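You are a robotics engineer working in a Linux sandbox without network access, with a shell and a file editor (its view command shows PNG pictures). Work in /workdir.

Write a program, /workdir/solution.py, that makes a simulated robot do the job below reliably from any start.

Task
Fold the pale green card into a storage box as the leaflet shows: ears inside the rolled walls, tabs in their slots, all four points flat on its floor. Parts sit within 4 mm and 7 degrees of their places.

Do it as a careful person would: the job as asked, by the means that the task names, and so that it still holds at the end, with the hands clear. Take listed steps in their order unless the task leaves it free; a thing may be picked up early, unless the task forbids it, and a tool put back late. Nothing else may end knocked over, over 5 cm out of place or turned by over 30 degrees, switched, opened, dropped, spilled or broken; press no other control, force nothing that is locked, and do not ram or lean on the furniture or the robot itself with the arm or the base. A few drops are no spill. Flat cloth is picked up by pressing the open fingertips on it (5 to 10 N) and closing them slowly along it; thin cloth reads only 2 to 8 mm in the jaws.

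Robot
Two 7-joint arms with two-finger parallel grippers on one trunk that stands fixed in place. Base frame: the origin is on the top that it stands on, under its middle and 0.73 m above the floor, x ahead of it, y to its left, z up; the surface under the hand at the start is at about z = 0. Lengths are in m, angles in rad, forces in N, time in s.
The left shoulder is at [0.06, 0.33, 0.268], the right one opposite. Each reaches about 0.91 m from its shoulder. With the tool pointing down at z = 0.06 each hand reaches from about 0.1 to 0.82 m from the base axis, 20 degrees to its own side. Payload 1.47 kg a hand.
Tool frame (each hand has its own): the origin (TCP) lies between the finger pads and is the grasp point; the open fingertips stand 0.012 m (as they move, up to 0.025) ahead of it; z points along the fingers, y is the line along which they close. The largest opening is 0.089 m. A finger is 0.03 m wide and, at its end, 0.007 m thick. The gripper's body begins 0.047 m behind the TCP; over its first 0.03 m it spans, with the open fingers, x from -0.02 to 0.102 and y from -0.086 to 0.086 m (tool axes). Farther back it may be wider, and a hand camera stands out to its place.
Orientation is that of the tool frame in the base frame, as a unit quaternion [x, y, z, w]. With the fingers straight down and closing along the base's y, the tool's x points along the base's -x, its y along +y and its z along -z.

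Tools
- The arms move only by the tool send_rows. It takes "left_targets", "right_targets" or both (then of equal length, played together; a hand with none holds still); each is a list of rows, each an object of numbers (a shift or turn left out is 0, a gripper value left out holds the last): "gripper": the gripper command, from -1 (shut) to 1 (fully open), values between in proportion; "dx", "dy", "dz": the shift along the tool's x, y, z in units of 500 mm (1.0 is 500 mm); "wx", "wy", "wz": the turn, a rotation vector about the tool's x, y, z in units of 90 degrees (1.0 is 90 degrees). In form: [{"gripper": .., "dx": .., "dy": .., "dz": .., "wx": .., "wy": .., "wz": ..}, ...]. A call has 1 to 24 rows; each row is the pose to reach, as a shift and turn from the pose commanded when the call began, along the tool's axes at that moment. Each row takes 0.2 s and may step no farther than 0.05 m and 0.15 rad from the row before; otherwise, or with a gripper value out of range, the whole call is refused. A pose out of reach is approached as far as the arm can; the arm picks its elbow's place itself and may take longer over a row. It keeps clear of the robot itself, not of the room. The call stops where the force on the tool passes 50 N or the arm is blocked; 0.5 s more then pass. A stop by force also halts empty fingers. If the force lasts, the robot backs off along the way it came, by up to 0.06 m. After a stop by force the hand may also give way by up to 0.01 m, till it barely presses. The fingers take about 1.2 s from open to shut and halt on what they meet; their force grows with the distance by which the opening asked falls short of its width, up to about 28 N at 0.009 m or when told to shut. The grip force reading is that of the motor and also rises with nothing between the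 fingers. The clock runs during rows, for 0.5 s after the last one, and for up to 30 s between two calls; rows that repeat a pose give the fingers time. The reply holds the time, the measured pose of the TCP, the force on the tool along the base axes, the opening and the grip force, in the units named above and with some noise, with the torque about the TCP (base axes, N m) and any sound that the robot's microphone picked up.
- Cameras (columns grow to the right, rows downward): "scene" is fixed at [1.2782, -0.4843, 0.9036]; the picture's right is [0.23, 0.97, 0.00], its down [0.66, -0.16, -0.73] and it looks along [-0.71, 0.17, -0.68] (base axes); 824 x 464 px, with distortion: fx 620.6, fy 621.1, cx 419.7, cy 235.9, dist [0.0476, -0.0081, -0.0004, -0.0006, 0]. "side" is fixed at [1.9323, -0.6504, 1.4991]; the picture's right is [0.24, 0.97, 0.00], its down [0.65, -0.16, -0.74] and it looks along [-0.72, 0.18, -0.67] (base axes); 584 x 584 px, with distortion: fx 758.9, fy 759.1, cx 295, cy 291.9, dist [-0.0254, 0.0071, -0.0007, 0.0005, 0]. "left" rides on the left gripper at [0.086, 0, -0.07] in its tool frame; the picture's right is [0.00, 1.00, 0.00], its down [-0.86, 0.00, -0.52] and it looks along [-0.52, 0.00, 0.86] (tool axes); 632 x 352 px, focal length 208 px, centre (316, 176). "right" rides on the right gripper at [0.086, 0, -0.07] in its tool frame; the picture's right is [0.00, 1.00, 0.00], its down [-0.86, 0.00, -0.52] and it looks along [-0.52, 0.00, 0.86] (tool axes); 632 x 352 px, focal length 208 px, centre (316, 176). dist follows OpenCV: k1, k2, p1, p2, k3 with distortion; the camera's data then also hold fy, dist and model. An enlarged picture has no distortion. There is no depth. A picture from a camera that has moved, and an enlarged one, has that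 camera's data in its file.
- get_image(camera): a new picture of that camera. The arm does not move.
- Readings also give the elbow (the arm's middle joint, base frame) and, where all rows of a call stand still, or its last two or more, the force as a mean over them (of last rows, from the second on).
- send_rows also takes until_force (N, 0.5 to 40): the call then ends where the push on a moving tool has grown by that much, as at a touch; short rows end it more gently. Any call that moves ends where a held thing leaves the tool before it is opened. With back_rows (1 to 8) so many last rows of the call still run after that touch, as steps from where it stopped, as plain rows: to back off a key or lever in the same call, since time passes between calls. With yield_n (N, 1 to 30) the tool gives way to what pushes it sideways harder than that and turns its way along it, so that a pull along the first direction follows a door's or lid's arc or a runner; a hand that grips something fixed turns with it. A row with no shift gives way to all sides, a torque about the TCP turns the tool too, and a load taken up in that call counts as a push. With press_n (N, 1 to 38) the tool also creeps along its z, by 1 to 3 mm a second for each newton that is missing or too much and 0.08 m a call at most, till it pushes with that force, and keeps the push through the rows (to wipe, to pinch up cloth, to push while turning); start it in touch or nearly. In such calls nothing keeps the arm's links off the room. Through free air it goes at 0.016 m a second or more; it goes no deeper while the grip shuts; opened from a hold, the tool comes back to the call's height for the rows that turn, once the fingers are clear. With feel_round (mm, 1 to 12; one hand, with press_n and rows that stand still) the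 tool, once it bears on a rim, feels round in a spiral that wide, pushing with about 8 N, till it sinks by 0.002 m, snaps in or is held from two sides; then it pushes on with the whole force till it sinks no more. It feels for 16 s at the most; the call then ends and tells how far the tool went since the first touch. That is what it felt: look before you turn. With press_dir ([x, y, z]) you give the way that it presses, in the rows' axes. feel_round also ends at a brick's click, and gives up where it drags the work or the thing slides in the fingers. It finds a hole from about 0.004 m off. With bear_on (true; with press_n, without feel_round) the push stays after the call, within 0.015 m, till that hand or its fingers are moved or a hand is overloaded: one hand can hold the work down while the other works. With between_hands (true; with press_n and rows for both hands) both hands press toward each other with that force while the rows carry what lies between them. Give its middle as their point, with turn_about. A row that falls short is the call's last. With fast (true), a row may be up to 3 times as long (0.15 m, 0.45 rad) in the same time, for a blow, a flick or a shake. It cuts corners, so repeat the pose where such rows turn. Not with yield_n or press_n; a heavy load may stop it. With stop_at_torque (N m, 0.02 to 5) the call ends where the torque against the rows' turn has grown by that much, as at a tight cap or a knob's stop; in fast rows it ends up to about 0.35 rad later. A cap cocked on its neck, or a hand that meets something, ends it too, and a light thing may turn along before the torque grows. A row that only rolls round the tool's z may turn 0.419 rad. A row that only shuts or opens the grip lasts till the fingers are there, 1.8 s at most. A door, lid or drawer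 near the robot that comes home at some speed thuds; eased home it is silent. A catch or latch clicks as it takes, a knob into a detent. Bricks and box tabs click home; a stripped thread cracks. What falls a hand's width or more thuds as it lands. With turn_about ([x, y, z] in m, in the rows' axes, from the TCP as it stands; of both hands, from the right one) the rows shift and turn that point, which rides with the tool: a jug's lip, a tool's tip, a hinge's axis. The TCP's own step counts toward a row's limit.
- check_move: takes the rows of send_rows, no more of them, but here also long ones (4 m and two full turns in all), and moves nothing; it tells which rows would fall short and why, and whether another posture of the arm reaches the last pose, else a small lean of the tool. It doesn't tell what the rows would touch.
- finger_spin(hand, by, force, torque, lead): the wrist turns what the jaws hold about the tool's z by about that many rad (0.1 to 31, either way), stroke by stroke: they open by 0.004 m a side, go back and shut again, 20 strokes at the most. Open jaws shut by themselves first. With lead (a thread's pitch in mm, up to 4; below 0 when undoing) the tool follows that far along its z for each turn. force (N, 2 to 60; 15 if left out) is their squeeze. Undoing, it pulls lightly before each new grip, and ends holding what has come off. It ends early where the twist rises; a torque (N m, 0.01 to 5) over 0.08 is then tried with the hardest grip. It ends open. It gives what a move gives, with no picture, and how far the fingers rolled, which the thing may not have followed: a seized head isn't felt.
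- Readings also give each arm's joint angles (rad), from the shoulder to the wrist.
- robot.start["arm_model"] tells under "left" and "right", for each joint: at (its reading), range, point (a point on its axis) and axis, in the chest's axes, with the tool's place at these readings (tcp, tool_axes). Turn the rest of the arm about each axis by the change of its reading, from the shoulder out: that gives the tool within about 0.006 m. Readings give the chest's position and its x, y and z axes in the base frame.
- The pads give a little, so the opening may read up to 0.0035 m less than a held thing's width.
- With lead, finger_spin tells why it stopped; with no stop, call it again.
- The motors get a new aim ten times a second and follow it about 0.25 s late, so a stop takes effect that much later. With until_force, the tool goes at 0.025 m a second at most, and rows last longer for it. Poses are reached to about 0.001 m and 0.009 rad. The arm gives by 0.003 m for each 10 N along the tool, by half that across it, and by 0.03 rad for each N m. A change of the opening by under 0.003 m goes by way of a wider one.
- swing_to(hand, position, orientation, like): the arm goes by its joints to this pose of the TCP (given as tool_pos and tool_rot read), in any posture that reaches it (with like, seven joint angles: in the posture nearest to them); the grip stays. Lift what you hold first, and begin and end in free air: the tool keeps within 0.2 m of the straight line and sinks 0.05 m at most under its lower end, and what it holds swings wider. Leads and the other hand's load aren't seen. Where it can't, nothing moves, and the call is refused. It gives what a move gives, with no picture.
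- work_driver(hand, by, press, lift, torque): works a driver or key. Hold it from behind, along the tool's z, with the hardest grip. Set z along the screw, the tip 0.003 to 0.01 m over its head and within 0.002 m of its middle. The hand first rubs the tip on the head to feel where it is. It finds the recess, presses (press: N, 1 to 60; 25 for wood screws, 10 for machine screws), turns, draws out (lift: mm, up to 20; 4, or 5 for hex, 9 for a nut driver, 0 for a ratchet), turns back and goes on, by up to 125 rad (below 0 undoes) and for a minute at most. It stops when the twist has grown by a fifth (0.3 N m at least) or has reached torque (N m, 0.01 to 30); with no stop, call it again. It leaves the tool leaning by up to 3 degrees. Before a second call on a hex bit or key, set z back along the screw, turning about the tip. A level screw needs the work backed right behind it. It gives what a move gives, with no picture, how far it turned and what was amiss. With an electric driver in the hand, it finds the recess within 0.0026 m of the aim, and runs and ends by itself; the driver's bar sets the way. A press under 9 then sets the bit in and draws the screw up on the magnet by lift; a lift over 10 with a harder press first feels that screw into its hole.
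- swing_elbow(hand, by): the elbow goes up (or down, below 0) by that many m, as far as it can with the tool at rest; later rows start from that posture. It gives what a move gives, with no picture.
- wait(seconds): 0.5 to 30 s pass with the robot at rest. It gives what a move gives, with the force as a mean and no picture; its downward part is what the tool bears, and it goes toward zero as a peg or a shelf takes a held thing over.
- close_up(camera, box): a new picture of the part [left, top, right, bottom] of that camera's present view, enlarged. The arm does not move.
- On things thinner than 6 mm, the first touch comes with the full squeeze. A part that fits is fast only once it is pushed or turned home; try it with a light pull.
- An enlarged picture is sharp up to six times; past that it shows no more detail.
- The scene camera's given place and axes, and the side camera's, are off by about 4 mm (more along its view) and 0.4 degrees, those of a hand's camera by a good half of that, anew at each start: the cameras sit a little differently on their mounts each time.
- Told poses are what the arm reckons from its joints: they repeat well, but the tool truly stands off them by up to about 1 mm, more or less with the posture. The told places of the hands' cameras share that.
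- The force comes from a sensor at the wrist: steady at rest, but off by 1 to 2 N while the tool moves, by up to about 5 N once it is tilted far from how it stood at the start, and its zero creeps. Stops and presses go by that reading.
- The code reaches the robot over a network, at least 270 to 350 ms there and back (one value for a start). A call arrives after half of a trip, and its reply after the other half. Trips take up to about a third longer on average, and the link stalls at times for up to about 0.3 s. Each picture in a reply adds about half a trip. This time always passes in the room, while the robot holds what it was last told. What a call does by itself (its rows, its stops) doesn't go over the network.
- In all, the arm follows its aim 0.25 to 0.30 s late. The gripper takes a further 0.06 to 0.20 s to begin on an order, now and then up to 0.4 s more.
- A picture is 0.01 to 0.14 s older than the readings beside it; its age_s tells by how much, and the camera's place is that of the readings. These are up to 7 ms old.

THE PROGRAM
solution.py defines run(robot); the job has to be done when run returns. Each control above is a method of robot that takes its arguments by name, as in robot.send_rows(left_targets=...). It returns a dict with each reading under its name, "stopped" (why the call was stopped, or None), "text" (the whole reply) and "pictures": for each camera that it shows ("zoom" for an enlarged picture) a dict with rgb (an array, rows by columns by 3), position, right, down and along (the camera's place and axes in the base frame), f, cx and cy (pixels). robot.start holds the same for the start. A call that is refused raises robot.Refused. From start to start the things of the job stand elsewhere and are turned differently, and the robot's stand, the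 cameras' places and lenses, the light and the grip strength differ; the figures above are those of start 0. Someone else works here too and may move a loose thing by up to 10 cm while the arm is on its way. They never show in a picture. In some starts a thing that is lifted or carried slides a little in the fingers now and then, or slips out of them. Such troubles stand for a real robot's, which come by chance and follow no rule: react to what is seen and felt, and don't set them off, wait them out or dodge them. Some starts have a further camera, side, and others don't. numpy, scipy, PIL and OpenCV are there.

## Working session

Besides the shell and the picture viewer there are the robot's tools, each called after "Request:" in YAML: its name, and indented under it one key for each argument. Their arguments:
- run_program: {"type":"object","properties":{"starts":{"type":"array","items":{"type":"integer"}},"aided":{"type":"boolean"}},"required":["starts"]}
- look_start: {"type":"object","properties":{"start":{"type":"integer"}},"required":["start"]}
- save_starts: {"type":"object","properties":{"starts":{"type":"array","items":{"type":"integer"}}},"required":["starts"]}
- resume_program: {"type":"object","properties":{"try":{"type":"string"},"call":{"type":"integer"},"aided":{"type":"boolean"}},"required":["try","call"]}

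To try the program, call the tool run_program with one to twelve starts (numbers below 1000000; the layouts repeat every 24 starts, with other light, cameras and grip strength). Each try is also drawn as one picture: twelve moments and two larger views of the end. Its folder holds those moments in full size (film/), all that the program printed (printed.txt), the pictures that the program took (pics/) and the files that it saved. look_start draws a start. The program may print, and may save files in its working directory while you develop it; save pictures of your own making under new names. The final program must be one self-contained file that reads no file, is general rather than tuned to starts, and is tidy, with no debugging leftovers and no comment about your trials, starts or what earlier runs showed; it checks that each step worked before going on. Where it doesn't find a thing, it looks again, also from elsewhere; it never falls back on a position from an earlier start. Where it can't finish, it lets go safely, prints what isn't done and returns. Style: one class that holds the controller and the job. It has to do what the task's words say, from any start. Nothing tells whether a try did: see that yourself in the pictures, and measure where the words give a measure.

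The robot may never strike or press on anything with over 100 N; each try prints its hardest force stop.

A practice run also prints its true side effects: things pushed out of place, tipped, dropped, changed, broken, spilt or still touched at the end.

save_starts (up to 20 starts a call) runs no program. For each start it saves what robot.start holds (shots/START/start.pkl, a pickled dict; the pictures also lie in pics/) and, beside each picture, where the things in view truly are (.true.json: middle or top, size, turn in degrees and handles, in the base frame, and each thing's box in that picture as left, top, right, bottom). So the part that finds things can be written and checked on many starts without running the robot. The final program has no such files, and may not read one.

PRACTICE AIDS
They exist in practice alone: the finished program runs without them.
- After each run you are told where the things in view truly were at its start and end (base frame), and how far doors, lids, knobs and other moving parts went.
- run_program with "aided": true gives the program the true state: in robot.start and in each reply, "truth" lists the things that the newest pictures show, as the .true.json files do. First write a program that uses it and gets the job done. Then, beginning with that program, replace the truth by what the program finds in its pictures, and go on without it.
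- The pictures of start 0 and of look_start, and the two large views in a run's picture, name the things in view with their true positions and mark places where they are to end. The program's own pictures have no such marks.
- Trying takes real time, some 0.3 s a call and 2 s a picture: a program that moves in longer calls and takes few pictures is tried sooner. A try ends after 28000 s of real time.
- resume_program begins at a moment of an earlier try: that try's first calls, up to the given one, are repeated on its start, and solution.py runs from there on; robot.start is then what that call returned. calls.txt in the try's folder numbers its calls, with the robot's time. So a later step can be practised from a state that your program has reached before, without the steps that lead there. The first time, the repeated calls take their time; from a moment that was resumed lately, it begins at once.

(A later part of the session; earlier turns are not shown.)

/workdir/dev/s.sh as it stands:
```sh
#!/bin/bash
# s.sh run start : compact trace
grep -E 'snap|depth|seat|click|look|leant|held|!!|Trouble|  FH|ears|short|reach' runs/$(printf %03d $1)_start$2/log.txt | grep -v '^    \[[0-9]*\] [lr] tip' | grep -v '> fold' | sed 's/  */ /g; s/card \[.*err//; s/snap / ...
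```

Request:
run_program:
  starts: [0,17,2,1,16,4]
  aided: true

```text
start 0: the program ran to its end; ended at 1004 s after 462 calls; force stops 0; side effects: none; picture: runs/054_start0/film.png
truly, at the start (base frame, m): pale green storage box middle [0.513, -0.325, 0.01], turned -179.0 degrees; storage box leaflet middle [0.342, -0.506, 0.142], turned 136.0 degrees; pale green storage box right point middle [0.339, -0.33, 0.01], turned to -0.0 degrees (shut -90.0, open 0.0); pale green storage box front point middle [0.509, -0.152, 0.01], turned to -0.0 degrees (shut -90.0, open 0.0); pale green storage box right inner wall middle [0.379, -0.329, 0.01], turned to -0.0 degrees (shut 90.0, open 0.0); pale green storage box front inner wall middle [0.51, -0.192, 0.01], turned to -0.0 degrees (shut 90.0, open 0.0); pale green storage box right rim middle [0.406, -0.328, 0.01], turned to -0.0 degrees (shut 90.0, open 0.0); pale green storage box right far ear middle [0.436, -0.399, 0.01], turned to -0.0 degrees (shut 90.0, open 0.0); pale green storage box front rim middle [0.51, -0.218, 0.01], turned to -0.0 degrees (shut 90.0, open 0.0); pale green storage box right wall middle [0.433, -0.328, 0.01], turned to -0.0 degrees (shut 90.0, open 0.0); storage box board middle [0.456, -0.385, 0.005], turned 136.0 degrees; pale green storage box front wall middle [0.511, -0.245, 0.01], turned to -0.0 degrees (shut 90.0, open 0.0); pale green storage box right near ear middle [0.432, -0.256, 0.01], turned to -0.0 degrees (shut 90.0, open 0.0); pale green storage box left far ear middle [0.591, -0.251, 0.01], turned to -0.0 degrees (shut 90.0, open 0.0); pale green storage box back wall middle [0.515, -0.406, 0.01], turned to -0.0 degrees (shut 90.0, open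 0.0); pale green storage box back rim middle [0.516, -0.433, 0.01], turned to -0.0 degrees (shut 90.0, open 0.0)
truly, at the end (base frame, m): pale green storage box middle [0.437, -0.234, 0.01], turned -90.0 degrees; pale green storage box back rim middle [0.49, -0.234, 0.06], turned to 81.2 degrees (shut 90.0, open 0.0); pale green storage box right rim middle [0.437, -0.288, 0.06], turned to 89.5 degrees (shut 90.0, open 0.0); pale green storage box left rim middle [0.437, -0.18, 0.06], turned to 89.2 degrees (shut 90.0, open 0.0); pale green storage box front rim middle [0.384, -0.234, 0.06], turned to 90.9 degrees (shut 90.0, open 0.0); pale green storage box back inner wall middle [0.487, -0.234, 0.037], turned to 97.8 degrees (shut 90.0, open 0.0); pale green storage box right inner wall middle [0.437, -0.285, 0.036], turned to 89.7 degrees (shut 90.0, open 0.0); pale green storage box left inner wall middle [0.437, -0.184, 0.036], turned to 90.0 degrees (shut 90.0, open 0.0); pale green storage box front inner wall middle [0.387, -0.234, 0.036], turned to 88.3 degrees (shut 90.0, open 0.0); pale green storage box back wall middle [0.492, -0.234, 0.035], turned to 89.4 degrees (shut 90.0, open 0.0); pale green storage box right wall middle [0.437, -0.29, 0.035], turned to 88.5 degrees (shut 90.0, open 0.0); pale green storage box front wall middle [0.382, -0.234, 0.035], turned to 89.4 degrees (shut 90.0, open 0.0); pale green storage box left wall middle [0.437, -0.179, 0.035], turned to 88.5 degrees (shut 90.0, open 0.0); pale green storage box right far ear middle [0.49, -0.27, 0.035], turned to 89.4 degrees (shut 90.0, open 0.0); pale green storage box left near ear middle [0.49, -0.198, 0.035], turned to 89.4 degrees (shut 90.0, open 0.0); pale green storage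 box right near ear middle [0.384, -0.271, 0.035], turned to 89.4 degrees (shut 90.0, open 0.0)
truly, parts that move: pale green storage box right point turns from -90 (shut) to 0 (open) degrees: -0 at the start, -123.5 to 89.9 on the way, -86.9 at the end; pale green storage box front point turns from -90 (shut) to 0 (open) degrees: -0 at the start, -120.1 to 89.7 on the way, -88 at the end; pale green storage box right inner wall turns from 90 (shut) to 0 (open) degrees: -0 at the start, -0 to 102.9 on the way, 89.7 at the end; pale green storage box front inner wall turns from 90 (shut) to 0 (open) degrees: -0 at the start, -0.1 to 103.2 on the way, 88.3 at the end; pale green storage box right rim turns from 90 (shut) to 0 (open) degrees: -0 at the start, -0.1 to 91.9 on the way, 89.5 at the end; pale green storage box right far ear turns from 90 (shut) to 0 (open) degrees: -0 at the start, -0 to 147.2 on the way, 89.4 at the end; pale green storage box front rim turns from 90 (shut) to 0 (open) degrees: -0 at the start, -0.2 to 93.4 on the way, 90.9 at the end; pale green storage box right wall turns from 90 (shut) to 0 (open) degrees: -0 at the start, -0.3 to 92.2 on the way, 88.5 at the end
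{'angle': 50, 'force': 17}
depth 5.0 ramp 57.5 36.3 15.1
seat True 3.5 [-1.2 -0.2  9.3] True
depth 6.7 ramp 57.5 37.6 16.0
seat True 4.2 [-0.9 -0.9  9.6] True
depth 3.3 ramp 57.5 35.8 15.6
seat True 3.9 [-0.9 -1.2 11. ] True
depth 4.5 ramp 57.5 36.6 15.2
seat True 4.4 [-2.8 -0.4 11.4] True
The box is folded.
END 462 l:88,89,90,?,89,? r:88,90,90,?,89,89 b:89,81,98,? f:89,91,88,? [88. 88. 88. 88.]

start 17: the program ran to its end; ended at 947 s after 445 calls; force stops 0; side effects: none; picture: runs/054_start17/film.png
truly, at the start (base frame, m): pale green storage box middle [0.567, -0.343, 0.01], turned 179.0 degrees; storage box leaflet middle [0.389, -0.516, 0.142], turned 134.0 degrees; pale green storage box front point middle [0.57, -0.17, 0.01], turned to -0.0 degrees (shut -90.0, open 0.0); pale green storage box right far ear middle [0.487, -0.414, 0.01], turned to -0.0 degrees (shut 90.0, open 0.0); pale green storage box right point middle [0.393, -0.341, 0.01], turned to -0.0 degrees (shut -90.0, open 0.0); pale green storage box right inner wall middle [0.434, -0.341, 0.01], turned to -0.0 degrees (shut 90.0, open 0.0); pale green storage box front inner wall middle [0.569, -0.21, 0.01], turned to -0.0 degrees (shut 90.0, open 0.0); storage box board middle [0.508, -0.401, 0.005], turned 134.0 degrees; pale green storage box right rim middle [0.46, -0.342, 0.01], turned to -0.0 degrees (shut 90.0, open 0.0); pale green storage box back point middle [0.564, -0.517, 0.01], turned to -0.0 degrees (shut -90.0, open 0.0); pale green storage box front rim middle [0.569, -0.236, 0.01], turned to -0.0 degrees (shut 90.0, open 0.0); pale green storage box back inner wall middle [0.565, -0.477, 0.01], turned to -0.0 degrees (shut 90.0, open 0.0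); pale green storage box right wall middle [0.487, -0.342, 0.01], turned to -0.0 degrees (shut 90.0, open 0.0); pale green storage box back rim middle [0.566, -0.451, 0.01], turned to -0.0 degrees (shut 90.0, open 0.0); pale green storage box right near ear middle [0.489, -0.27, 0.01], turned to -0.0 degrees (shut 90.0, open 0.0); pale green storage box back wall middle [0.566, -0.424, 0.01], turned to -0.0 degrees (shut 90.0, open 0.0)
truly, at the end (base frame, m): pale green storage box middle [0.497, -0.25, 0.01], turned -92.0 degrees; pale green storage box back rim middle [0.55, -0.251, 0.06], turned to 93.1 degrees (shut 90.0, open 0.0); pale green storage box left rim middle [0.499, -0.196, 0.06], turned to 95.3 degrees (shut 90.0, open 0.0); pale green storage box front rim middle [0.444, -0.248, 0.06], turned to 92.8 degrees (shut 90.0, open 0.0); pale green storage box right rim middle [0.495, -0.303, 0.06], turned to 95.3 degrees (shut 90.0, open 0.0); pale green storage box back inner wall middle [0.547, -0.251, 0.036], turned to 86.1 degrees (shut 90.0, open 0.0); pale green storage box left inner wall middle [0.498, -0.199, 0.036], turned to 83.9 degrees (shut 90.0, open 0.0); pale green storage box right inner wall middle [0.496, -0.3, 0.036], turned to 83.9 degrees (shut 90.0, open 0.0); pale green storage box front inner wall middle [0.447, -0.248, 0.036], turned to 86.4 degrees (shut 90.0, open 0.0); pale green storage box back wall middle [0.552, -0.251, 0.035], turned to 89.4 degrees (shut 90.0, open 0.0); pale green storage box left wall middle [0.499, -0.194, 0.035], turned to 88.9 degrees (shut 90.0, open 0.0); pale green storage box front wall middle [0.442, -0.248, 0.035], turned to 89.4 degrees (shut 90.0, open 0.0); pale green storage box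 right wall middle [0.495, -0.305, 0.035], turned to 88.9 degrees (shut 90.0, open 0.0); pale green storage box left near ear middle [0.551, -0.215, 0.035], turned to 89.4 degrees (shut 90.0, open 0.0); pale green storage box right far ear middle [0.549, -0.287, 0.035], turned to 89.4 degrees (shut 90.0, open 0.0); pale green storage box left far ear middle [0.445, -0.212, 0.035], turned to 89.4 degrees (shut 90.0, open 0.0)
truly, parts that move: pale green storage box front point turns from -90 (shut) to 0 (open) degrees: -0 at the start, -120.9 to 89.7 on the way, -88.2 at the end; pale green storage box right far ear turns from 90 (shut) to 0 (open) degrees: -0 at the start, -0 to 146.7 on the way, 89.4 at the end; pale green storage box right point turns from -90 (shut) to 0 (open) degrees: -0 at the start, -123.7 to 90 on the way, -87.9 at the end; pale green storage box right inner wall turns from 90 (shut) to 0 (open) degrees: -0 at the start, -0 to 88.2 on the way, 83.9 at the end; pale green storage box front inner wall turns from 90 (shut) to 0 (open) degrees: -0 at the start, -0.1 to 87.5 on the way, 86.4 at the end; pale green storage box right rim turns from 90 (shut) to 0 (open) degrees: -0 at the start, -0.3 to 95.3 on the way, 95.3 at the end; pale green storage box back point turns from -90 (shut) to 0 (open) degrees: -0 at the start, -117.7 to 89.8 on the way, -88.3 at the end; pale green storage box front rim turns from 90 (shut) to 0 (open) degrees: -0 at the start, -0.1 to 98.1 on the way, 92.8 at the end
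{'angle': 60, 'force': 17}
depth 8.3 ramp 67.5 35.9 15.3
seat True 3.1 [-1.  -1.   9.2] True
depth 7.4 ramp 67.5 36.8 16.0
seat True 3.7 [-1.7 -0.6 10.3] True
depth 8.0 ramp 67.5 36.3 15.6
seat True 3.5 [-1.4  0.8  9.7] True
depth 4.0 ramp 67.5 36.3 16.3
seat True 3.6 [-1.8 -0.7 11.1] True
The box is folded.
END 445 l:89,95,84,?,89,89 r:89,95,84,?,?,89 b:89,93,86,? f:89,93,86,? [88. 88. 88. 88.]

start 2: the program ran to its end; ended at 966 s after 454 calls; force stops 0; side effects: none; picture: runs/054_start2/film.png
truly, at the start (base frame, m): pale green storage box middle [0.512, -0.332, 0.01], turned 178.0 degrees; storage box leaflet middle [0.331, -0.502, 0.142], turned 133.0 degrees; pale green storage box right far ear middle [0.431, -0.401, 0.01], turned to -0.0 degrees (shut 90.0, open 0.0); pale green storage box back rim middle [0.509, -0.439, 0.01], turned to -0.0 degrees (shut 90.0, open 0.0); pale green storage box back inner wall middle [0.508, -0.465, 0.01], turned to -0.0 degrees (shut 90.0, open 0.0); storage box board middle [0.452, -0.388, 0.005], turned 133.0 degrees; pale green storage box back wall middle [0.51, -0.412, 0.01], turned to -0.0 degrees (shut 90.0, open 0.0); pale green storage box back point middle [0.507, -0.505, 0.01], turned to -0.0 degrees (shut -90.0, open 0.0); pale green storage box right wall middle [0.432, -0.329, 0.01], turned to -0.0 degrees (shut 90.0, open 0.0); pale green storage box right rim middle [0.405, -0.328, 0.01], turned to -0.0 degrees (shut 90.0, open 0.0); pale green storage box right inner wall middle [0.378, -0.328, 0.01], turned to -0.0 degrees (shut 90.0, open 0.0); pale green storage box right point middle [0.338, -0.327, 0.01], turned to -0.0 degrees (shut -90.0, open 0.0); pale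 green storage box left near ear middle [0.589, -0.406, 0.01], turned to -0.0 degrees (shut 90.0, open 0.0); pale green storage box front point middle [0.517, -0.158, 0.01], turned to -0.0 degrees (shut -90.0, open 0.0); pale green storage box right near ear middle [0.435, -0.257, 0.01], turned to -0.0 degrees (shut 90.0, open 0.0); pale green storage box left wall middle [0.592, -0.334, 0.01], turned to -0.0 degrees (shut 90.0, open 0.0)
truly, at the end (base frame, m): pale green storage box middle [0.446, -0.235, 0.01], turned -93.0 degrees; pale green storage box front rim middle [0.393, -0.232, 0.061], turned to 74.3 degrees (shut 90.0, open 0.0); pale green storage box back rim middle [0.499, -0.239, 0.06], turned to 82.2 degrees (shut 90.0, open 0.0); pale green storage box left rim middle [0.449, -0.181, 0.06], turned to 94.1 degrees (shut 90.0, open 0.0); pale green storage box right rim middle [0.443, -0.29, 0.06], turned to 94.4 degrees (shut 90.0, open 0.0); pale green storage box front inner wall middle [0.399, -0.233, 0.038], turned to 98.4 degrees (shut 90.0, open 0.0); pale green storage box back inner wall middle [0.496, -0.238, 0.037], turned to 96.9 degrees (shut 90.0, open 0.0); pale green storage box left inner wall middle [0.449, -0.185, 0.036], turned to 85.1 degrees (shut 90.0, open 0.0); pale green storage box right inner wall middle [0.443, -0.286, 0.036], turned to 84.8 degrees (shut 90.0, open 0.0); pale green storage box back wall middle [0.501, -0.239, 0.035], turned to 89.4 degrees (shut 90.0, open 0.0); pale green storage box front wall middle [0.391, -0.232, 0.035], turned to 89.2 degrees (shut 90.0, open 0.0); pale green storage box left wall middle [0.449, -0.18, 0.035], turned to 87.8 degrees (shut 90.0, open 0.0); pale green storage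 box right wall middle [0.443, -0.291, 0.035], turned to 87.9 degrees (shut 90.0, open 0.0); pale green storage box left near ear middle [0.501, -0.202, 0.035], turned to 89.4 degrees (shut 90.0, open 0.0); pale green storage box left far ear middle [0.396, -0.196, 0.035], turned to 89.3 degrees (shut 90.0, open 0.0); pale green storage box right far ear middle [0.497, -0.275, 0.035], turned to 89.4 degrees (shut 90.0, open 0.0)
truly, parts that move: pale green storage box right far ear turns from 90 (shut) to 0 (open) degrees: -0 at the start, -0 to 147.7 on the way, 89.4 at the end; pale green storage box back rim turns from 90 (shut) to 0 (open) degrees: -0 at the start, -0.1 to 83.1 on the way, 82.2 at the end; pale green storage box back inner wall turns from 90 (shut) to 0 (open) degrees: -0 at the start, -0.1 to 100.3 on the way, 96.9 at the end; pale green storage box back wall turns from 90 (shut) to 0 (open) degrees: -0 at the start, -0.3 to 90.4 on the way, 89.4 at the end; pale green storage box back point turns from -90 (shut) to 0 (open) degrees: -0 at the start, -122.4 to 90 on the way, -87.1 at the end; pale green storage box right wall turns from 90 (shut) to 0 (open) degrees: -0 at the start, -0.3 to 92.2 on the way, 87.9 at the end; pale green storage box right rim turns from 90 (shut) to 0 (open) degrees: -0 at the start, -0.1 to 94.7 on the way, 94.4 at the end; pale green storage box right inner wall turns from 90 (shut) to 0 (open) degrees: -0 at the start, -0 to 102.4 on the way, 84.8 at the end
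{'angle': 55, 'force': 20}
depth 8.6 ramp 62.5 35.3 18.2
seat False 5.2 [-0.6 -1.  11.2] False
[137] !! fold_flap: a wall does not stand with its tab in the slot
Trouble: a wall does not stand with its tab in the slot
seat True 3.7 [-1.3 -1.6 12. ] True
depth 6.3 ramp 61.0 37.0 15.0
seat True 3.5 [-1.1 -0.4  9.5] True
depth 5.1 ramp 61.0 37.0 14.4
seat False 5.4 [-2.1 -0.1  9.9] False
depth 4.3 ramp 61.0 37.0 15.6
seat True 4.7 [-2.5 -1.3 10. ] True
The box is folded.
END 454 l:88,94,85,?,89,89 r:88,94,85,?,?,89 b:89,82,97,? f:89,74,98,? [88. 88. 88. 88.]

start 1: the program ran to its end; ended at 841 s after 406 calls; force stops 1, the hardest at 50 N; side effects: none; picture: runs/054_start1/film.png
truly, at the start (base frame, m): pale green storage box middle [0.385, 0.436, 0.01], turned -91.0 degrees; pale green storage box left wall middle [0.386, 0.516, 0.01], turned to -0.0 degrees (shut 90.0, open 0.0); pale green storage box left rim middle [0.386, 0.543, 0.01], turned to -0.0 degrees (shut 90.0, open 0.0); pale green storage box left near ear middle [0.458, 0.514, 0.01], turned to -0.0 degrees (shut 90.0, open 0.0); pale green storage box left inner wall middle [0.387, 0.569, 0.01], turned to -0.0 degrees (shut 90.0, open 0.0); pale green storage box back wall middle [0.465, 0.435, 0.01], turned to -0.0 degrees (shut 90.0, open 0.0); pale green storage box left far ear middle [0.314, 0.516, 0.01], turned to -0.0 degrees (shut 90.0, open 0.0); pale green storage box back rim middle [0.492, 0.434, 0.01], turned to -0.0 degrees (shut 90.0, open 0.0); pale green storage box left point middle [0.387, 0.61, 0.01], turned to -0.0 degrees (shut -90.0, open 0.0); pale green storage box front wall middle [0.305, 0.437, 0.01], turned to -0.0 degrees (shut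 90.0, open 0.0); pale green storage box back inner wall middle [0.519, 0.434, 0.01], turned to -0.0 degrees (shut 90.0, open 0.0); storage box board middle [0.442, 0.377, 0.005], turned -136.0 degrees; pale green storage box front rim middle [0.277, 0.437, 0.01], turned to -0.0 degrees (shut 90.0, open 0.0); pale green storage box right wall middle [0.384, 0.356, 0.01], turned to -0.0 degrees (shut 90.0, open 0.0); pale green storage box right far ear middle [0.456, 0.355, 0.01], turned to -0.0 degrees (shut 90.0, open 0.0); pale green storage box front inner wall middle [0.251, 0.438, 0.01], turned to -0.0 degrees (shut 90.0, open 0.0)
truly, at the end (base frame, m): pale green storage box middle [0.352, 0.42, 0.01], turned -1.0 degrees; pale green storage box back rim middle [0.353, 0.473, 0.06], turned to 86.5 degrees (shut 90.0, open 0.0); pale green storage box front rim middle [0.351, 0.367, 0.061], turned to 77.6 degrees (shut 90.0, open 0.0); pale green storage box right rim middle [0.406, 0.419, 0.06], turned to 95.6 degrees (shut 90.0, open 0.0); pale green storage box left rim middle [0.297, 0.421, 0.06], turned to 95.8 degrees (shut 90.0, open 0.0); pale green storage box front inner wall middle [0.351, 0.373, 0.037], turned to 94.7 degrees (shut 90.0, open 0.0); pale green storage box back inner wall middle [0.352, 0.47, 0.036], turned to 92.7 degrees (shut 90.0, open 0.0); pale green storage box right inner wall middle [0.402, 0.419, 0.036], turned to 84.0 degrees (shut 90.0, open 0.0); pale green storage box left inner wall middle [0.301, 0.421, 0.036], turned to 83.8 degrees (shut 90.0, open 0.0); pale green storage box back wall middle [0.353, 0.475, 0.035], turned to 89.4 degrees (shut 90.0, open 0.0); pale green storage box right wall middle [0.407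, 0.419, 0.035], turned to 88.0 degrees (shut 90.0, open 0.0); pale green storage box front wall middle [0.351, 0.365, 0.035], turned to 89.2 degrees (shut 90.0, open 0.0); pale green storage box left wall middle [0.296, 0.421, 0.035], turned to 87.8 degrees (shut 90.0, open 0.0); pale green storage box right far ear middle [0.389, 0.472, 0.035], turned to 89.4 degrees (shut 90.0, open 0.0); pale green storage box left near ear middle [0.316, 0.474, 0.035], turned to 89.4 degrees (shut 90.0, open 0.0); pale green storage box right near ear middle [0.387, 0.367, 0.035], turned to 89.3 degrees (shut 90.0, open 0.0)
truly, parts that move: pale green storage box left wall turns from 90 (shut) to 0 (open) degrees: -0 at the start, -0.3 to 92.2 on the way, 87.8 at the end; pale green storage box left rim turns from 90 (shut) to 0 (open) degrees: -0 at the start, -0.1 to 96.3 on the way, 95.8 at the end; pale green storage box left near ear turns from 90 (shut) to 0 (open) degrees: -0 at the start, -0 to 141.9 on the way, 89.4 at the end; pale green storage box left inner wall turns from 90 (shut) to 0 (open) degrees: -0 at the start, -0 to 104.6 on the way, 83.8 at the end; pale green storage box back wall turns from 90 (shut) to 0 (open) degrees: -0 at the start, -0.3 to 90.4 on the way, 89.4 at the end; pale green storage box left far ear turns from 90 (shut) to 0 (open) degrees: -0 at the start, -0 to 148.7 on the way, 89.3 at the end; pale green storage box back rim turns from 90 (shut) to 0 (open) degrees: -0 at the start, -0.1 to 86.5 on the way, 86.5 at the end; pale green storage box left point turns from -90 (shut) to 0 (open) degrees: -0 at the start, -122.8 to 90.3 on the way, -87.2 at the end
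{'angle': 60, 'force': 17}
depth 5.7 ramp 66.0 39.8 16.3
seat True 3.6 [-2.1 -0.8 10.5] True
depth 6.0 ramp 66.0 40.9 16.3
seat True 3.5 [-2.2 -1.  10.2] True
depth 4.9 ramp 67.5 38.8 15.9
[315] !! roll_flap: the left arm fell short of its aim (stopped in row 5 (left hand): the force on the tool passed its limit at 50 N (the readings are from after the stop); the commanded pose is now the measured one)
[315] !! fold_flap: the left arm fell short of its aim (stopped in row 5 (left hand): the force on the tool passed its limit at 50 N (the readings are from after the stop); the commanded pose is now the measured one)
Trouble: the left arm fell short of its aim (stopped in row 5 (left hand): the force on the tool passed its limit at 50 N (the readings are from after the stop); the commanded pose is now the measured one)
Trouble: the right arm fell short of its aim (out of reach)
depth 4.5 ramp 67.5 39.6 16.8
seat True 4.1 [-1.8 -0.9  9.8] True
The box is folded.
END 406 l:88,96,84,?,89,? r:88,96,84,?,89,89 b:89,86,93,? f:89,78,95,? [88. 88. 88. 88.]

start 16: the program ran to its end; ended at 880 s after 406 calls; force stops 0; side effects: none; picture: runs/054_start16/film.png
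truly, at the start (base frame, m): pale green storage box middle [0.326, 0.427, 0.01], turned 4.0 degrees; pale green storage box right far ear middle [0.4, 0.504, 0.01], turned to -0.0 degrees (shut 90.0, open 0.0); pale green storage box back wall middle [0.32, 0.507, 0.01], turned to -0.0 degrees (shut 90.0, open 0.0); pale green storage box back rim middle [0.318, 0.534, 0.01], turned to -0.0 degrees (shut 90.0, open 0.0); pale green storage box right wall middle [0.406, 0.433, 0.01], turned to -0.0 degrees (shut 90.0, open 0.0); pale green storage box right rim middle [0.433, 0.435, 0.01], turned to 0.0 degrees (shut 90.0, open 0.0); pale green storage box back inner wall middle [0.316, 0.56, 0.01], turned to 0.0 degrees (shut 90.0, open 0.0); pale green storage box right inner wall middle [0.459, 0.437, 0.01], turned to 0.0 degrees (shut 90.0, open 0.0); pale green storage box back point middle [0.313, 0.6, 0.01], turned to -0.0 degrees (shut -90.0, open 0.0); storage box leaflet middle [0.583, 0.271, 0.142], turned -133.0 degrees; pale green storage box right point middle [0.499, 0.44, 0.01], turned to -0.0 degrees (shut -90.0, open 0.0); pale green storage box left near ear middle [0.241, 0.493, 0.01], turned to -0.0 degrees (shut 90.0, open 0.0); pale green storage box right near ear middle [0.41, 0.361, 0.01], turned to -0.0 degrees (shut 90.0, open 0.0); storage box board middle [0.461, 0.385, 0.005], turned -133.0 degrees; pale green storage box left wall middle [0.246, 0.421, 0.01], turned to -0.0 degrees (shut 90.0, open 0.0); pale green storage box front wall middle [0.332, 0.347, 0.01], turned to -0.0 degrees (shut 90.0, open 0.0)
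truly, at the end (base frame, m): pale green storage box middle [0.366, 0.42, 0.01], turned -178.0 degrees; pale green storage box front rim middle [0.364, 0.474, 0.06], turned to 85.4 degrees (shut 90.0, open 0.0); pale green storage box right rim middle [0.313, 0.418, 0.06], turned to 89.2 degrees (shut 90.0, open 0.0); pale green storage box back rim middle [0.368, 0.367, 0.06], turned to 85.9 degrees (shut 90.0, open 0.0); pale green storage box left rim middle [0.42, 0.423, 0.06], turned to 92.6 degrees (shut 90.0, open 0.0); pale green storage box front inner wall middle [0.364, 0.471, 0.036], turned to 93.7 degrees (shut 90.0, open 0.0); pale green storage box right inner wall middle [0.316, 0.418, 0.036], turned to 89.9 degrees (shut 90.0, open 0.0); pale green storage box back inner wall middle [0.368, 0.37, 0.036], turned to 93.2 degrees (shut 90.0, open 0.0); pale green storage box left inner wall middle [0.417, 0.423, 0.036], turned to 86.6 degrees (shut 90.0, open 0.0); pale green storage box front wall middle [0.364, 0.476, 0.035], turned to 89.4 degrees (shut 90.0, open 0.0); pale green storage box right wall middle [0.311, 0.418, 0.035], turned to 88.6 degrees (shut 90.0, open 0.0); pale green storage box left wall middle [0.422, 0.423, 0.035], turned to 88.2 degrees (shut 90.0, open 0.0); pale green storage box back wall middle [0.369, 0.365, 0.035], turned to 89.4 degrees (shut 90.0, open 0.0); pale green storage box right near ear middle [0.328, 0.472, 0.035], turned to 89.4 degrees (shut 90.0, open 0.0); pale green storage box left far ear middle [0.401, 0.475, 0.035], turned to 89.4 degrees (shut 90.0, open 0.0); pale green storage box right far ear middle [0.332, 0.366, 0.035], turned to 89.4 degrees (shut 90.0, open 0.0)
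truly, parts that move: pale green storage box right far ear turns from 90 (shut) to 0 (open) degrees: -0 at the start, -0 to 147.4 on the way, 89.4 at the end; pale green storage box back wall turns from 90 (shut) to 0 (open) degrees: -0 at the start, -0.3 to 90.5 on the way, 89.4 at the end; pale green storage box back rim turns from 90 (shut) to 0 (open) degrees: -0 at the start, -0.1 to 86 on the way, 85.9 at the end; pale green storage box right wall turns from 90 (shut) to 0 (open) degrees: -0 at the start, -0.3 to 92.3 on the way, 88.6 at the end; pale green storage box right rim turns from 90 (shut) to 0 (open) degrees: 0 at the start, -0.1 to 95.4 on the way, 89.2 at the end; pale green storage box back inner wall turns from 90 (shut) to 0 (open) degrees: 0 at the start, 0 to 114.8 on the way, 93.2 at the end; pale green storage box right inner wall turns from 90 (shut) to 0 (open) degrees: 0 at the start, 0 to 113 on the way, 89.9 at the end; pale green storage box back point turns from -90 (shut) to 0 (open) degrees: -0 at the start, -123.6 to 90 on the way, -87.5 at the end
{'angle': 50, 'force': 15}
depth 11.3 ramp 54.5 42.3 14.1
seat True 3.0 [-1.7 -1.6  9.9] True
depth 9.7 ramp 54.5 43.0 14.8
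seat True 3.2 [-5.8 -1.5 12.2] True
depth 8.8 ramp 54.5 43.0 14.4
seat True 3.7 [-2.1  0.   9.2] True
depth 10.7 ramp 54.5 42.8 13.6
seat True 4.1 [-3.7 -1.5 12.3] True
The box is folded.
END 406 l:88,93,87,?,?,89 r:89,89,90,?,89,89 b:89,86,93,? f:89,85,94,? [88. 88. 88. 88.]

start 4: the program ran to its end; ended at 875 s after 403 calls; force stops 0; side effects: none; picture: runs/054_start4/film.png
truly, at the start (base frame, m): pale green storage box middle [0.4, 0.457, 0.01], turned -93.0 degrees; pale green storage box right near ear middle [0.324, 0.382, 0.01], turned to -0.0 degrees (shut 90.0, open 0.0); pale green storage box right wall middle [0.395, 0.377, 0.01], turned to -0.0 degrees (shut 90.0, open 0.0); pale green storage box front wall middle [0.32, 0.462, 0.01], turned to -0.0 degrees (shut 90.0, open 0.0); pale green storage box right rim middle [0.394, 0.35, 0.01], turned to -0.0 degrees (shut 90.0, open 0.0); pale green storage box front rim middle [0.293, 0.464, 0.01], turned to -0.0 degrees (shut 90.0, open 0.0); pale green storage box right inner wall middle [0.392, 0.324, 0.01], turned to -0.0 degrees (shut 90.0, open 0.0); pale green storage box front inner wall middle [0.266, 0.465, 0.01], turned to -0.0 degrees (shut 90.0, open 0.0); storage box leaflet middle [0.565, 0.272, 0.142], turned -138.0 degrees; storage box board middle [0.455, 0.396, 0.005], turned -138.0 degrees; pale green storage box right far ear middle [0.467, 0.374, 0.01], turned to -0.0 degrees (shut 90.0, open 0.0); pale green storage box right point middle [0.39, 0.284, 0.01], turned to -0.0 degrees (shut -90.0, open 0.0); pale green storage box front point middle [0.227, 0.468, 0.01], turned to -0.0 degrees (shut -90.0, open 0.0); pale green storage box left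 far ear middle [0.333, 0.541, 0.01], turned to -0.0 degrees (shut 90.0, open 0.0); pale green storage box back wall middle [0.48, 0.453, 0.01], turned to -0.0 degrees (shut 90.0, open 0.0); pale green storage box left wall middle [0.405, 0.537, 0.01], turned to -0.0 degrees (shut 90.0, open 0.0)
truly, at the end (base frame, m): pale green storage box middle [0.363, 0.442, 0.01], turned -2.0 degrees; pale green storage box back rim middle [0.366, 0.495, 0.06], turned to 88.6 degrees (shut 90.0, open 0.0); pale green storage box right rim middle [0.417, 0.44, 0.06], turned to 92.3 degrees (shut 90.0, open 0.0); pale green storage box front rim middle [0.361, 0.389, 0.06], turned to 84.8 degrees (shut 90.0, open 0.0); pale green storage box left rim middle [0.309, 0.445, 0.06], turned to 88.5 degrees (shut 90.0, open 0.0); pale green storage box back inner wall middle [0.366, 0.492, 0.036], turned to 90.6 degrees (shut 90.0, open 0.0); pale green storage box left inner wall middle [0.313, 0.445, 0.036], turned to 90.7 degrees (shut 90.0, open 0.0); pale green storage box right inner wall middle [0.414, 0.44, 0.036], turned to 86.9 degrees (shut 90.0, open 0.0); pale green storage box front inner wall middle [0.361, 0.392, 0.036], turned to 94.3 degrees (shut 90.0, open 0.0); pale green storage box back wall middle [0.366, 0.498, 0.035], turned to 89.4 degrees (shut 90.0, open 0.0); pale green storage box right wall middle [0.419, 0.44, 0.035], turned to 88.2 degrees (shut 90.0, open 0.0); pale green storage box left wall middle [0.308, 0.445, 0.035], turned to 88.2 degrees (shut 90.0, open 0.0); pale green storage box front wall middle [0.361, 0.387, 0.035], turned to 89.4 degrees (shut 90.0, open 0.0); pale green storage box right far ear middle [0.402, 0.494, 0.035], turned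 to 89.4 degrees (shut 90.0, open 0.0); pale green storage box left near ear middle [0.329, 0.497, 0.035], turned to 89.4 degrees (shut 90.0, open 0.0); pale green storage box right near ear middle [0.398, 0.388, 0.035], turned to 89.4 degrees (shut 90.0, open 0.0)
truly, parts that move: pale green storage box right near ear turns from 90 (shut) to 0 (open) degrees: -0 at the start, -0 to 141.8 on the way, 89.4 at the end; pale green storage box right wall turns from 90 (shut) to 0 (open) degrees: -0 at the start, -0.3 to 92.2 on the way, 88.2 at the end; pale green storage box front wall turns from 90 (shut) to 0 (open) degrees: -0 at the start, -0.4 to 90.5 on the way, 89.4 at the end; pale green storage box right rim turns from 90 (shut) to 0 (open) degrees: -0 at the start, -0.1 to 95.4 on the way, 92.3 at the end; pale green storage box front rim turns from 90 (shut) to 0 (open) degrees: -0 at the start, -0.1 to 84.8 on the way, 84.8 at the end; pale green storage box right inner wall turns from 90 (shut) to 0 (open) degrees: -0 at the start, -0 to 98.9 on the way, 86.9 at the end; pale green storage box front inner wall turns from 90 (shut) to 0 (open) degrees: -0 at the start, -0 to 100.7 on the way, 94.3 at the end; pale green storage box right far ear turns from 90 (shut) to 0 (open) degrees: -0 at the start, -0 to 147.5 on the way, 89.4 at the end
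{'angle': 55, 'force': 20}
depth 10.8 ramp 62.5 36.4 17.2
seat True 2.9 [-2.2 -1.7  9.2] True
depth 10.6 ramp 64.0 36.1 18.7
seat True 3.6 [-2.4 -1.2  9.9] True
depth 9.9 ramp 62.5 36.6 19.1
seat True 3.8 [-1.9 -1.3  9.4] True
depth 8.5 ramp 64.0 36.6 19.2
seat True 4.1 [-3.9 -1.2 12.5] True
The box is folded.
END 403 l:88,88,91,?,89,? r:88,92,87,?,89,89 b:89,89,91,? f:89,85,94,? [88. 88. 88. 88.]
```

```bash
cd /workdir
mkdir -p bak/054 && cp src/* bak/054/; for k in 2 1; do echo == $k; dev/s.sh 54 $k 100; done
```

```text
== 2
[25 t58] look q[0.95] [0. 0. 0. 0.]  [-0.5 0.9 0.2] ; FH [ 1.8 -1.9 11.8];[55 t133] fold_ears q[0.97] [0. 0. 0. 0.] ears [82. 86.]  [-0.8 0.9 0.2] l:0,?,?,? ;[69 t166] look q[0.97] [0. 0. 0. 0.]  [-1. 0.6 0.2] l:0,1,0,? ;[77 t180] look q[0.93] [0. 0. 0. 0.]  [-1.2 0.8 0.2] l:0,?,?,? ; FH [-1.7 0. 14. ]; <80> right hand out of reach, approached as far as the arm can: row 1; [98] l:2,38,16,34 ;depth 8.6 ramp 62.5 35.3 18.2; [104] l:0,3,63,27 ; [106] l:0,18,88,-16 ; [109] l:58,20,59,-52 ; [111] l:46,?,48,-53 ;[114 t256] look q[0.92] [48. 0. 0. 0.]  [-0.9 0.8 0.2] l:46,16,48,? ; [116] l:46,?,48,-53 ; [120] l:91,30,84,-53 ; [122] l:92,68,102,-79 ; [124] l:89,73,105,-85 ;seat False 5.2 [-0.6 -1. 11.2] False; [127] l:86,77,102,-82 ; [129] l:56,44,62,-55 ;[137 t299] look q[0.95, 0.95] [58. 0. 0. 0.]  [-1. 0.4 0.1] l:53,43,60,-55 ;[137] !! fold_flap: a wall does not stand with its tab in the slot;Trouble: a wall does not stand with its tab in the slot;[140 t303] look q[0.94] [58. 0. 0. 0.]  [-0.8 0.5 0.1] l:53,43,60,-55 ;[148 t318] look q[0.9] [58. 0. 0. 0.]  [-0.6 0.4 0.2] l:53,?,60,-55 ; FH [ 0.2 -0.1 12.9]; [150] l:53,?,60,-55 ; [154] l:84,52,70,-51 ; [156] l:92,82,82,-74 ; <157> heard: click | stopped in row 15 (right hand): the held thing left the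 tool; the commanded po; [158] l:88,93,88,-89 ;seat True 3.7 [-1.3 -1.6 12. ] True; [162] l:88,96,85,-89 ; [164] l:88,95,84,-87 ;[172 t364] look q[0.96] [88. 0. 0. 0.]  [-1. 0.6 0.1] l:88,95,84,-87 ;[185 t402] look q[0.96] [88. 0. 0. 0.]  [-0.2 0.9 0.2] l:89,92,87,-88 ;[193 t417] look q[0.88] [88. 0. 0. 0.]  [-0.3 0.6 0.3] l:89,92,87,-87 ; FH [-0.8 -0.3 11.9];[227 t499] fold_ears q[0.95] [88. 0. 0. 0.] ears [80. 84.]  [-0.4 0.5 0.3] l:89,92,87,-88 r:0,?,?,? ; <230> right hand out of reach, approached as far as the arm can: row 1; [250] l:90,93,86,-88 r:4,35,15,36 ;depth 6.3 ramp 61.0 37.0 15.0; [255] l:90,93,86,-88 r:0,44,16,32 ; [257] l:90,93,86,-89 r:0,26,78,-14 ; [260] l:90,93,86,-89 r:57,27,52,-51 ; [262] l:90,93,86,-89 r:57,24,42,-52,?,85;[265 t575] look q[0.8] [88. 0. 48. 0.]  [0. 0.3 0.2] l:90,93,86,-89 r:57,?,42,-52 ; [267] l:90,93,86,-89 r:57,24,42,-52,?,85; [271] l:90,93,86,-89 r:87,43,74,-48 ; [273] l:90,93,86,-89 r:92,81,84,-78 ; [275] l:90,93,86,-89 r:88,76,102,-83 ; <276> heard: click;seat True 3.5 [-1.1 -0.4 9.5] True; [280] l:90,93,86,-89 r:87,92,89,-88 ; [282] l:90,93,86,-89 r:87,92,87,-86 ;[289 t621] look q[0.96] [88. 0. 88. 0.]  [0.3 0.5 0.1] l:90,93,86,-89 r:87,92,87,-86 ;[300 t649] look q[1.0] [88. 0. 88. 0.]  [-0.9 0.6 0.1] l:90,93,86,-89 r:88,89,90,-87 ;[308 t664] look q[0.94] [88. 0. 88. 0.]  [-0.5 0.7 0.3] l:90,93,86,-89 r:89,90,89,-88 ; FH [ 1.2 0.9 12.1]; <311> right hand out of reach, approached as far as the arm can: row 1; [330] l:?,93,?,? r:89,90,89,-88 f:5,32,16,37;depth 5.1 ramp 61.0 37.0 14.4; [335] l:?,93,?,? r:89,90,89,-88 f:0,41,19,33; [337] l:?,93,?,? r:90,90,89,-88 f:0,32,70,-12; [340] l:?,93,87,? r:89,91,88,-88 f:56,29,51,-50; [342] l:90,93,87,-89,82,? r:89,91,88,-88 f:?,?,37,-53;[346 t742] look q[0.91] [88. 48. 88. 0.]  [-0.2 0.4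 0.2] l:90,93,87,-89,82,? r:89,91,88,-88 f:44,?,?; [348] l:90,93,87,-88,82,? r:89,91,88,-88 f:?,?,36,-53; [352] l:90,93,87,-88,?,89 r:89,91,88,-88 f:90,42,72,-53; [354] l:90,93,87,-88,?,90 r:89,92,88,-88,90,84 f:90,74,96,-80; [356] l:90,94,85,-88,?,89 r:89,95,85,-88 f:90,73,105,-86;seat False 5.4 [-2.1 -0.1 9.9] False; [359] l:90,94,85,-88,?,89 r:89,95,84,-88 f:90,73,105,-86; [361] l:?,94,?,? r:89,95,84,-88 f:89,69,103,-79;[368 t785] look q[0.99, 0.99] [88. 88. 88. 0.]  [-0.7 0.3 0.4] l:89,94,85,? r:89,95,84,-88 f:89,69,1;[381 t823] look q[1.0] [88. 88. 88. 0.]  [ 0.5 -0. 0.3] l:89,94,85,-88 r:89,94,85,? f:89,67,106,-78;[389 t838] look q[0.92] [88. 88. 88. 0.]  [ 0.6 -0.1 0.3] l:89,94,85,-88 r:89,94,85,-88,89,? f:90,76; FH [-0.4 -0.3 12.2]; <392> right hand out of reach, approached as far as the arm can: row 1; [414] l:89,94,85,-88 r:?,?,?,?,89,? b:6,32,16,38 f:89,77,96,-80;depth 4.3 ramp 61.0 37.0 15.6; [419] l:89,94,85,-88 r:?,?,?,?,89,? b:0,42,18,32 f:89,77,96,-80; [421] l:89,94,85,? r:?,?,?,? b:0,32,71,-13 f:89,77,96,-80; [424] l:88,94,85,-87 r:?,?,?,?,89,? b:56,29,51,-51 f:90,76,97,-80; [426] l:88,94,85,-87,?,89 r:88,94,85,-87,89,? b:?,?,?,-53 f:90,76,97,-80;[430 t921] look q[0.9] [88. 88. 88. 48.]  [1.1 0. 0.3] l:88,94,85,-87 r:88,94,85,-87,89,? f:90,76,97; [432] l:88,94,85,-87,?,89 r:88,94,85,-87,89,? b:?,?,?,-53 f:90,76,97,-80; [436] l:88,94,85,?,90,89 r:?,94,85,?,?,90 b:90,42,72,-53 f:90,76,97,?; [438] l:?,94,85,-87,90,89 r:?,?,85,-87,?,90 b:90,72,100,-82 f:90,76,97,?; <439> heard: click | stopped in row 15 (right hand): the held thing left the tool; the commanded po; [440] l:?,94,85,-87 r:?,?,85,-87,?,89 b:89,81,98,-87 f:90,76,97,?;seat True 4.7 [-2.5 -1.3 10. ] True; [444] l:?,94,85,-87 r:?,?,85,-87,?,89 b:90,83,97,-89 f:90,76,97,?; [446] l:88,94,85,-87 r:?,?,?,?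 b:89,82,97,? f:90,76,97,-80;[453 t964] look q[0.99] [88. 88. 88. 88.]  [0. 0.5 0.3] l:88,94,85,? r:88,94,85,?,?,89 b:89,82,97,? ; [454] end l:88,94,85,? r:88,94,85,?,?,89 b:89,82,97,? f:89,74,98,?;
== 1
[25 t58] look q[0.92] [0. 0. 0. 0.]  [0.2 0.4 0. ] ; FH [ 2.4 -1.1 11.6];[60 t138] fold_ears q[0.96] [0. 0. 0. 0.] ears [80. 84.]  [ 0.9 0.6 -0. ] l:0,?,?,? ; [82] l:4,38,16,32 ;depth 5.7 ramp 66.0 39.8 16.3; [87] l:0,26,40,26 ; [89] l:0,26,78,-13 ; [92] l:56,28,52,-50 ; [94] l:44,?,41,-53,?,85;[98 t211] look q[0.9] [48. 0. 0. 0.]  [ 0.6 0.3 -0. ] l:44,?,41,? ; [100] l:44,?,41,-53,?,85; [104] l:92,39,74,-53 ; [106] l:92,76,91,-77 ; <107> stopped in row 11 (left hand): the held thing left the tool; the commanded pose is now the me; <108> heard: click; [109] l:89,96,85,-90 ;seat True 3.6 [-2.1 -0.8 10.5] True; [112] l:89,96,83,-88 ;[122 t255] look q[0.95] [88. 0. 0. 0.]  [ 0.4 0.6 -0. ] l:89,96,83,-88 ;[135 t290] look q[0.98] [88. 0. 0. 0.]  [ 0.5 0.6 -0.2] l:89,93,86,-88 ;[145 t310] look q[0.96] [88. 0. 0. 0.]  [ 0.5 0.7 -0.1] l:89,91,88,-88 ;[153 t325] look q[0.86] [88. 0. 0. 0.]  [ 0.3 0.8 -0.2] l:91,91,88,-90 ; FH [-1.1 -1.3 11.2];[186 t402] fold_ears q[0.92] [88. 0. 0. 0.] ears [80. 82.]  [ 0.8 0.9 -0. ] l:92,91,88,-91 r:0,?,?,?; [208] l:92,91,88,-91 r:4,38,15,32 ;depth 6.0 ramp 66.0 40.9 16.3; [213] l:92,91,88,-91 r:0,23,43,26 ; [215] l:92,91,88,-91 r:0,24,80,-13 ; [218] l:92,92,88,-91 r:56,26,54,-50 ; [220] l:92,92,88,-91 r:56,22,43,-53,?,83;[224 t476] look q[0.84] [88. 0. 48. 0.]  [-0.1 0.8 -0.1] l:92,92,88,-91 r:56,?,43,-53,?,83; [226] l:92,92,88,-91 r:55,?,43,-53,?,83; [230] l:92,92,88,-91 r:86,42,77,-47 ; [232] l:92,92,88,-91 r:92,80,86,-78 ; [234] l:92,92,88,-91 r:89,74,104,-85 ; <235> heard: click;seat True 3.5 [-2.2 -1. 10.2] True; [237] l:92,92,88,-91 r:89,93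,88,-90 ; [239] l:92,92,88,-91 r:89,92,87,-88 ;[246 t518] look q[0.94] [88. 0. 88. 0.]  [ 0.3 0.4 -0.1] l:92,92,88,-91 r:89,92,87,-87 ;[257 t546] look q[0.99] [88. 0. 88. 0.]  [ 0.2 0.8 -0.1] l:92,90,89,-91 r:89,92,87,-87 ;[265 t560] look q[0.94] [88. 0. 88. 0.]  [ 0.9 0.5 -0.1] l:92,90,89,-91 r:89,92,87,-87 ; FH [-0.2 0.4 13.2]; [288] l:?,90,?,? r:88,92,87,-87 f:7,34,16,34;depth 4.9 ramp 67.5 38.8 15.9; [294] l:?,90,?,? r:88,92,87,-87 f:0,45,19,28; [296] l:?,90,?,? r:88,92,87,-87 f:0,41,59,-9; [299] l:?,90,89,? r:88,92,87,-87 f:55,36,43,-48; [301] l:90,90,89,-89,81,? r:88,92,87,-87 f:?,?,29,-52;[305 t638] look q[0.93] [88. 48. 88. 0.]  [ 0.2 -0.2 0. ] l:90,90,89,-89,81,? r:88,92,87,-87 f:43,?,; [307] l:90,90,89,-89,81,? r:88,92,87,-87 f:?,?,29,-52; [311] l:90,90,89,-89,?,90 r:88,92,87,-87,90,83 f:90,57,58,-52; [313] l:90,92,87,-89,?,90 r:88,94,85,-87,90,83 f:90,93,70,-73; <314> stopped in row 3 (left hand): the held thing left the tool; the commanded pose is now the mea;[315] !! roll_flap: the left arm fell short of its aim (stopped in row 5 (left hand): the force on t;[315] !! fold_flap: the left arm fell short of its aim (stopped in row 5 (left hand): the force on t;Trouble: the left arm fell short of its aim (stopped in row 5 (left hand): the force on the tool pas; <319> right hand out of reach, approached as far as the arm can: row 4 (row 4: the arm would meet t;Trouble: the right arm fell short of its aim (out of reach);[322 t670] look q[0.99, 0.99] [88. 88. 88. 0.]  [ 0.5 0. -0. ] l:90,94,85,?,?,? r:88,96,83,? f:89,74;[334 t705] look q[1.0] [88. 88. 88. 0.]  [0.9 1.1 0.2] l:90,94,85,? r:89,94,86,-88 f:89,75,98,-79;[342 t719] look q[0.91] [88. 88. 88. 0.]  [1.2 0.9 0.2] l:90,94,85,-89 r:89,94,86,-88,89,? f:89,78,9; FH [-1.2 -1.3 11.5]; [366] l:90,94,85,-89 r:?,?,?,?,89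,? b:6,36,16,33 f:89,78,95,-79;depth 4.5 ramp 67.5 39.6 16.8; [372] l:89,94,85,-89 r:?,?,?,?,89,? b:0,45,20,27 f:89,78,95,-79; [374] l:89,94,85,? r:?,?,?,? b:0,38,64,-11 f:89,78,95,-79; [377] l:88,94,86,? r:?,?,?,? b:55,34,48,-50 f:89,78,95,-79; [379] l:88,94,86,-87,?,89 r:88,94,86,-87,89,? b:?,?,?,-52 f:89,78,95,-79;[383 t798] look q[0.89] [88. 88. 88. 48.]  [ 0.2 1.2 -0. ] l:88,94,86,-87 r:88,94,86,-87,89,? f:89,7; [385] l:88,94,86,-87,?,89 r:88,94,86,-87,89,? b:?,?,?,-52 f:89,78,94,-79; [389] l:?,94,?,?,90,89 r:?,94,86,?,89,90 b:90,51,64,-52 f:89,78,94,-79; [391] l:?,94,86,-87,90,89 r:?,?,86,-87,?,90 b:90,85,80,-76 f:89,78,94,?; <392> heard: click | stops so far: 1, the hardest at 50 N; [393] l:?,96,84,-87 r:?,?,84,-87,?,89 b:90,85,95,-89 f:89,78,94,?;seat True 4.1 [-1.8 -0.9 9.8] True; [396] l:?,96,84,-87 r:?,?,84,-87,?,89 b:89,86,93,-88 f:89,78,94,?; [398] l:88,96,84,-87,?,89 r:?,96,?,? b:89,86,93,? f:89,78,94,-79;[405 t840] look q[1.0] [88. 88. 88. 88.]  [ 0. 0.7 -0. ] l:88,96,84,?,89,? r:88,96,84,? b:89,86,93,?; [406] end l:88,96,84,?,89,? r:88,96,84,? b:89,86,93,? f:89,78,95,?;
```

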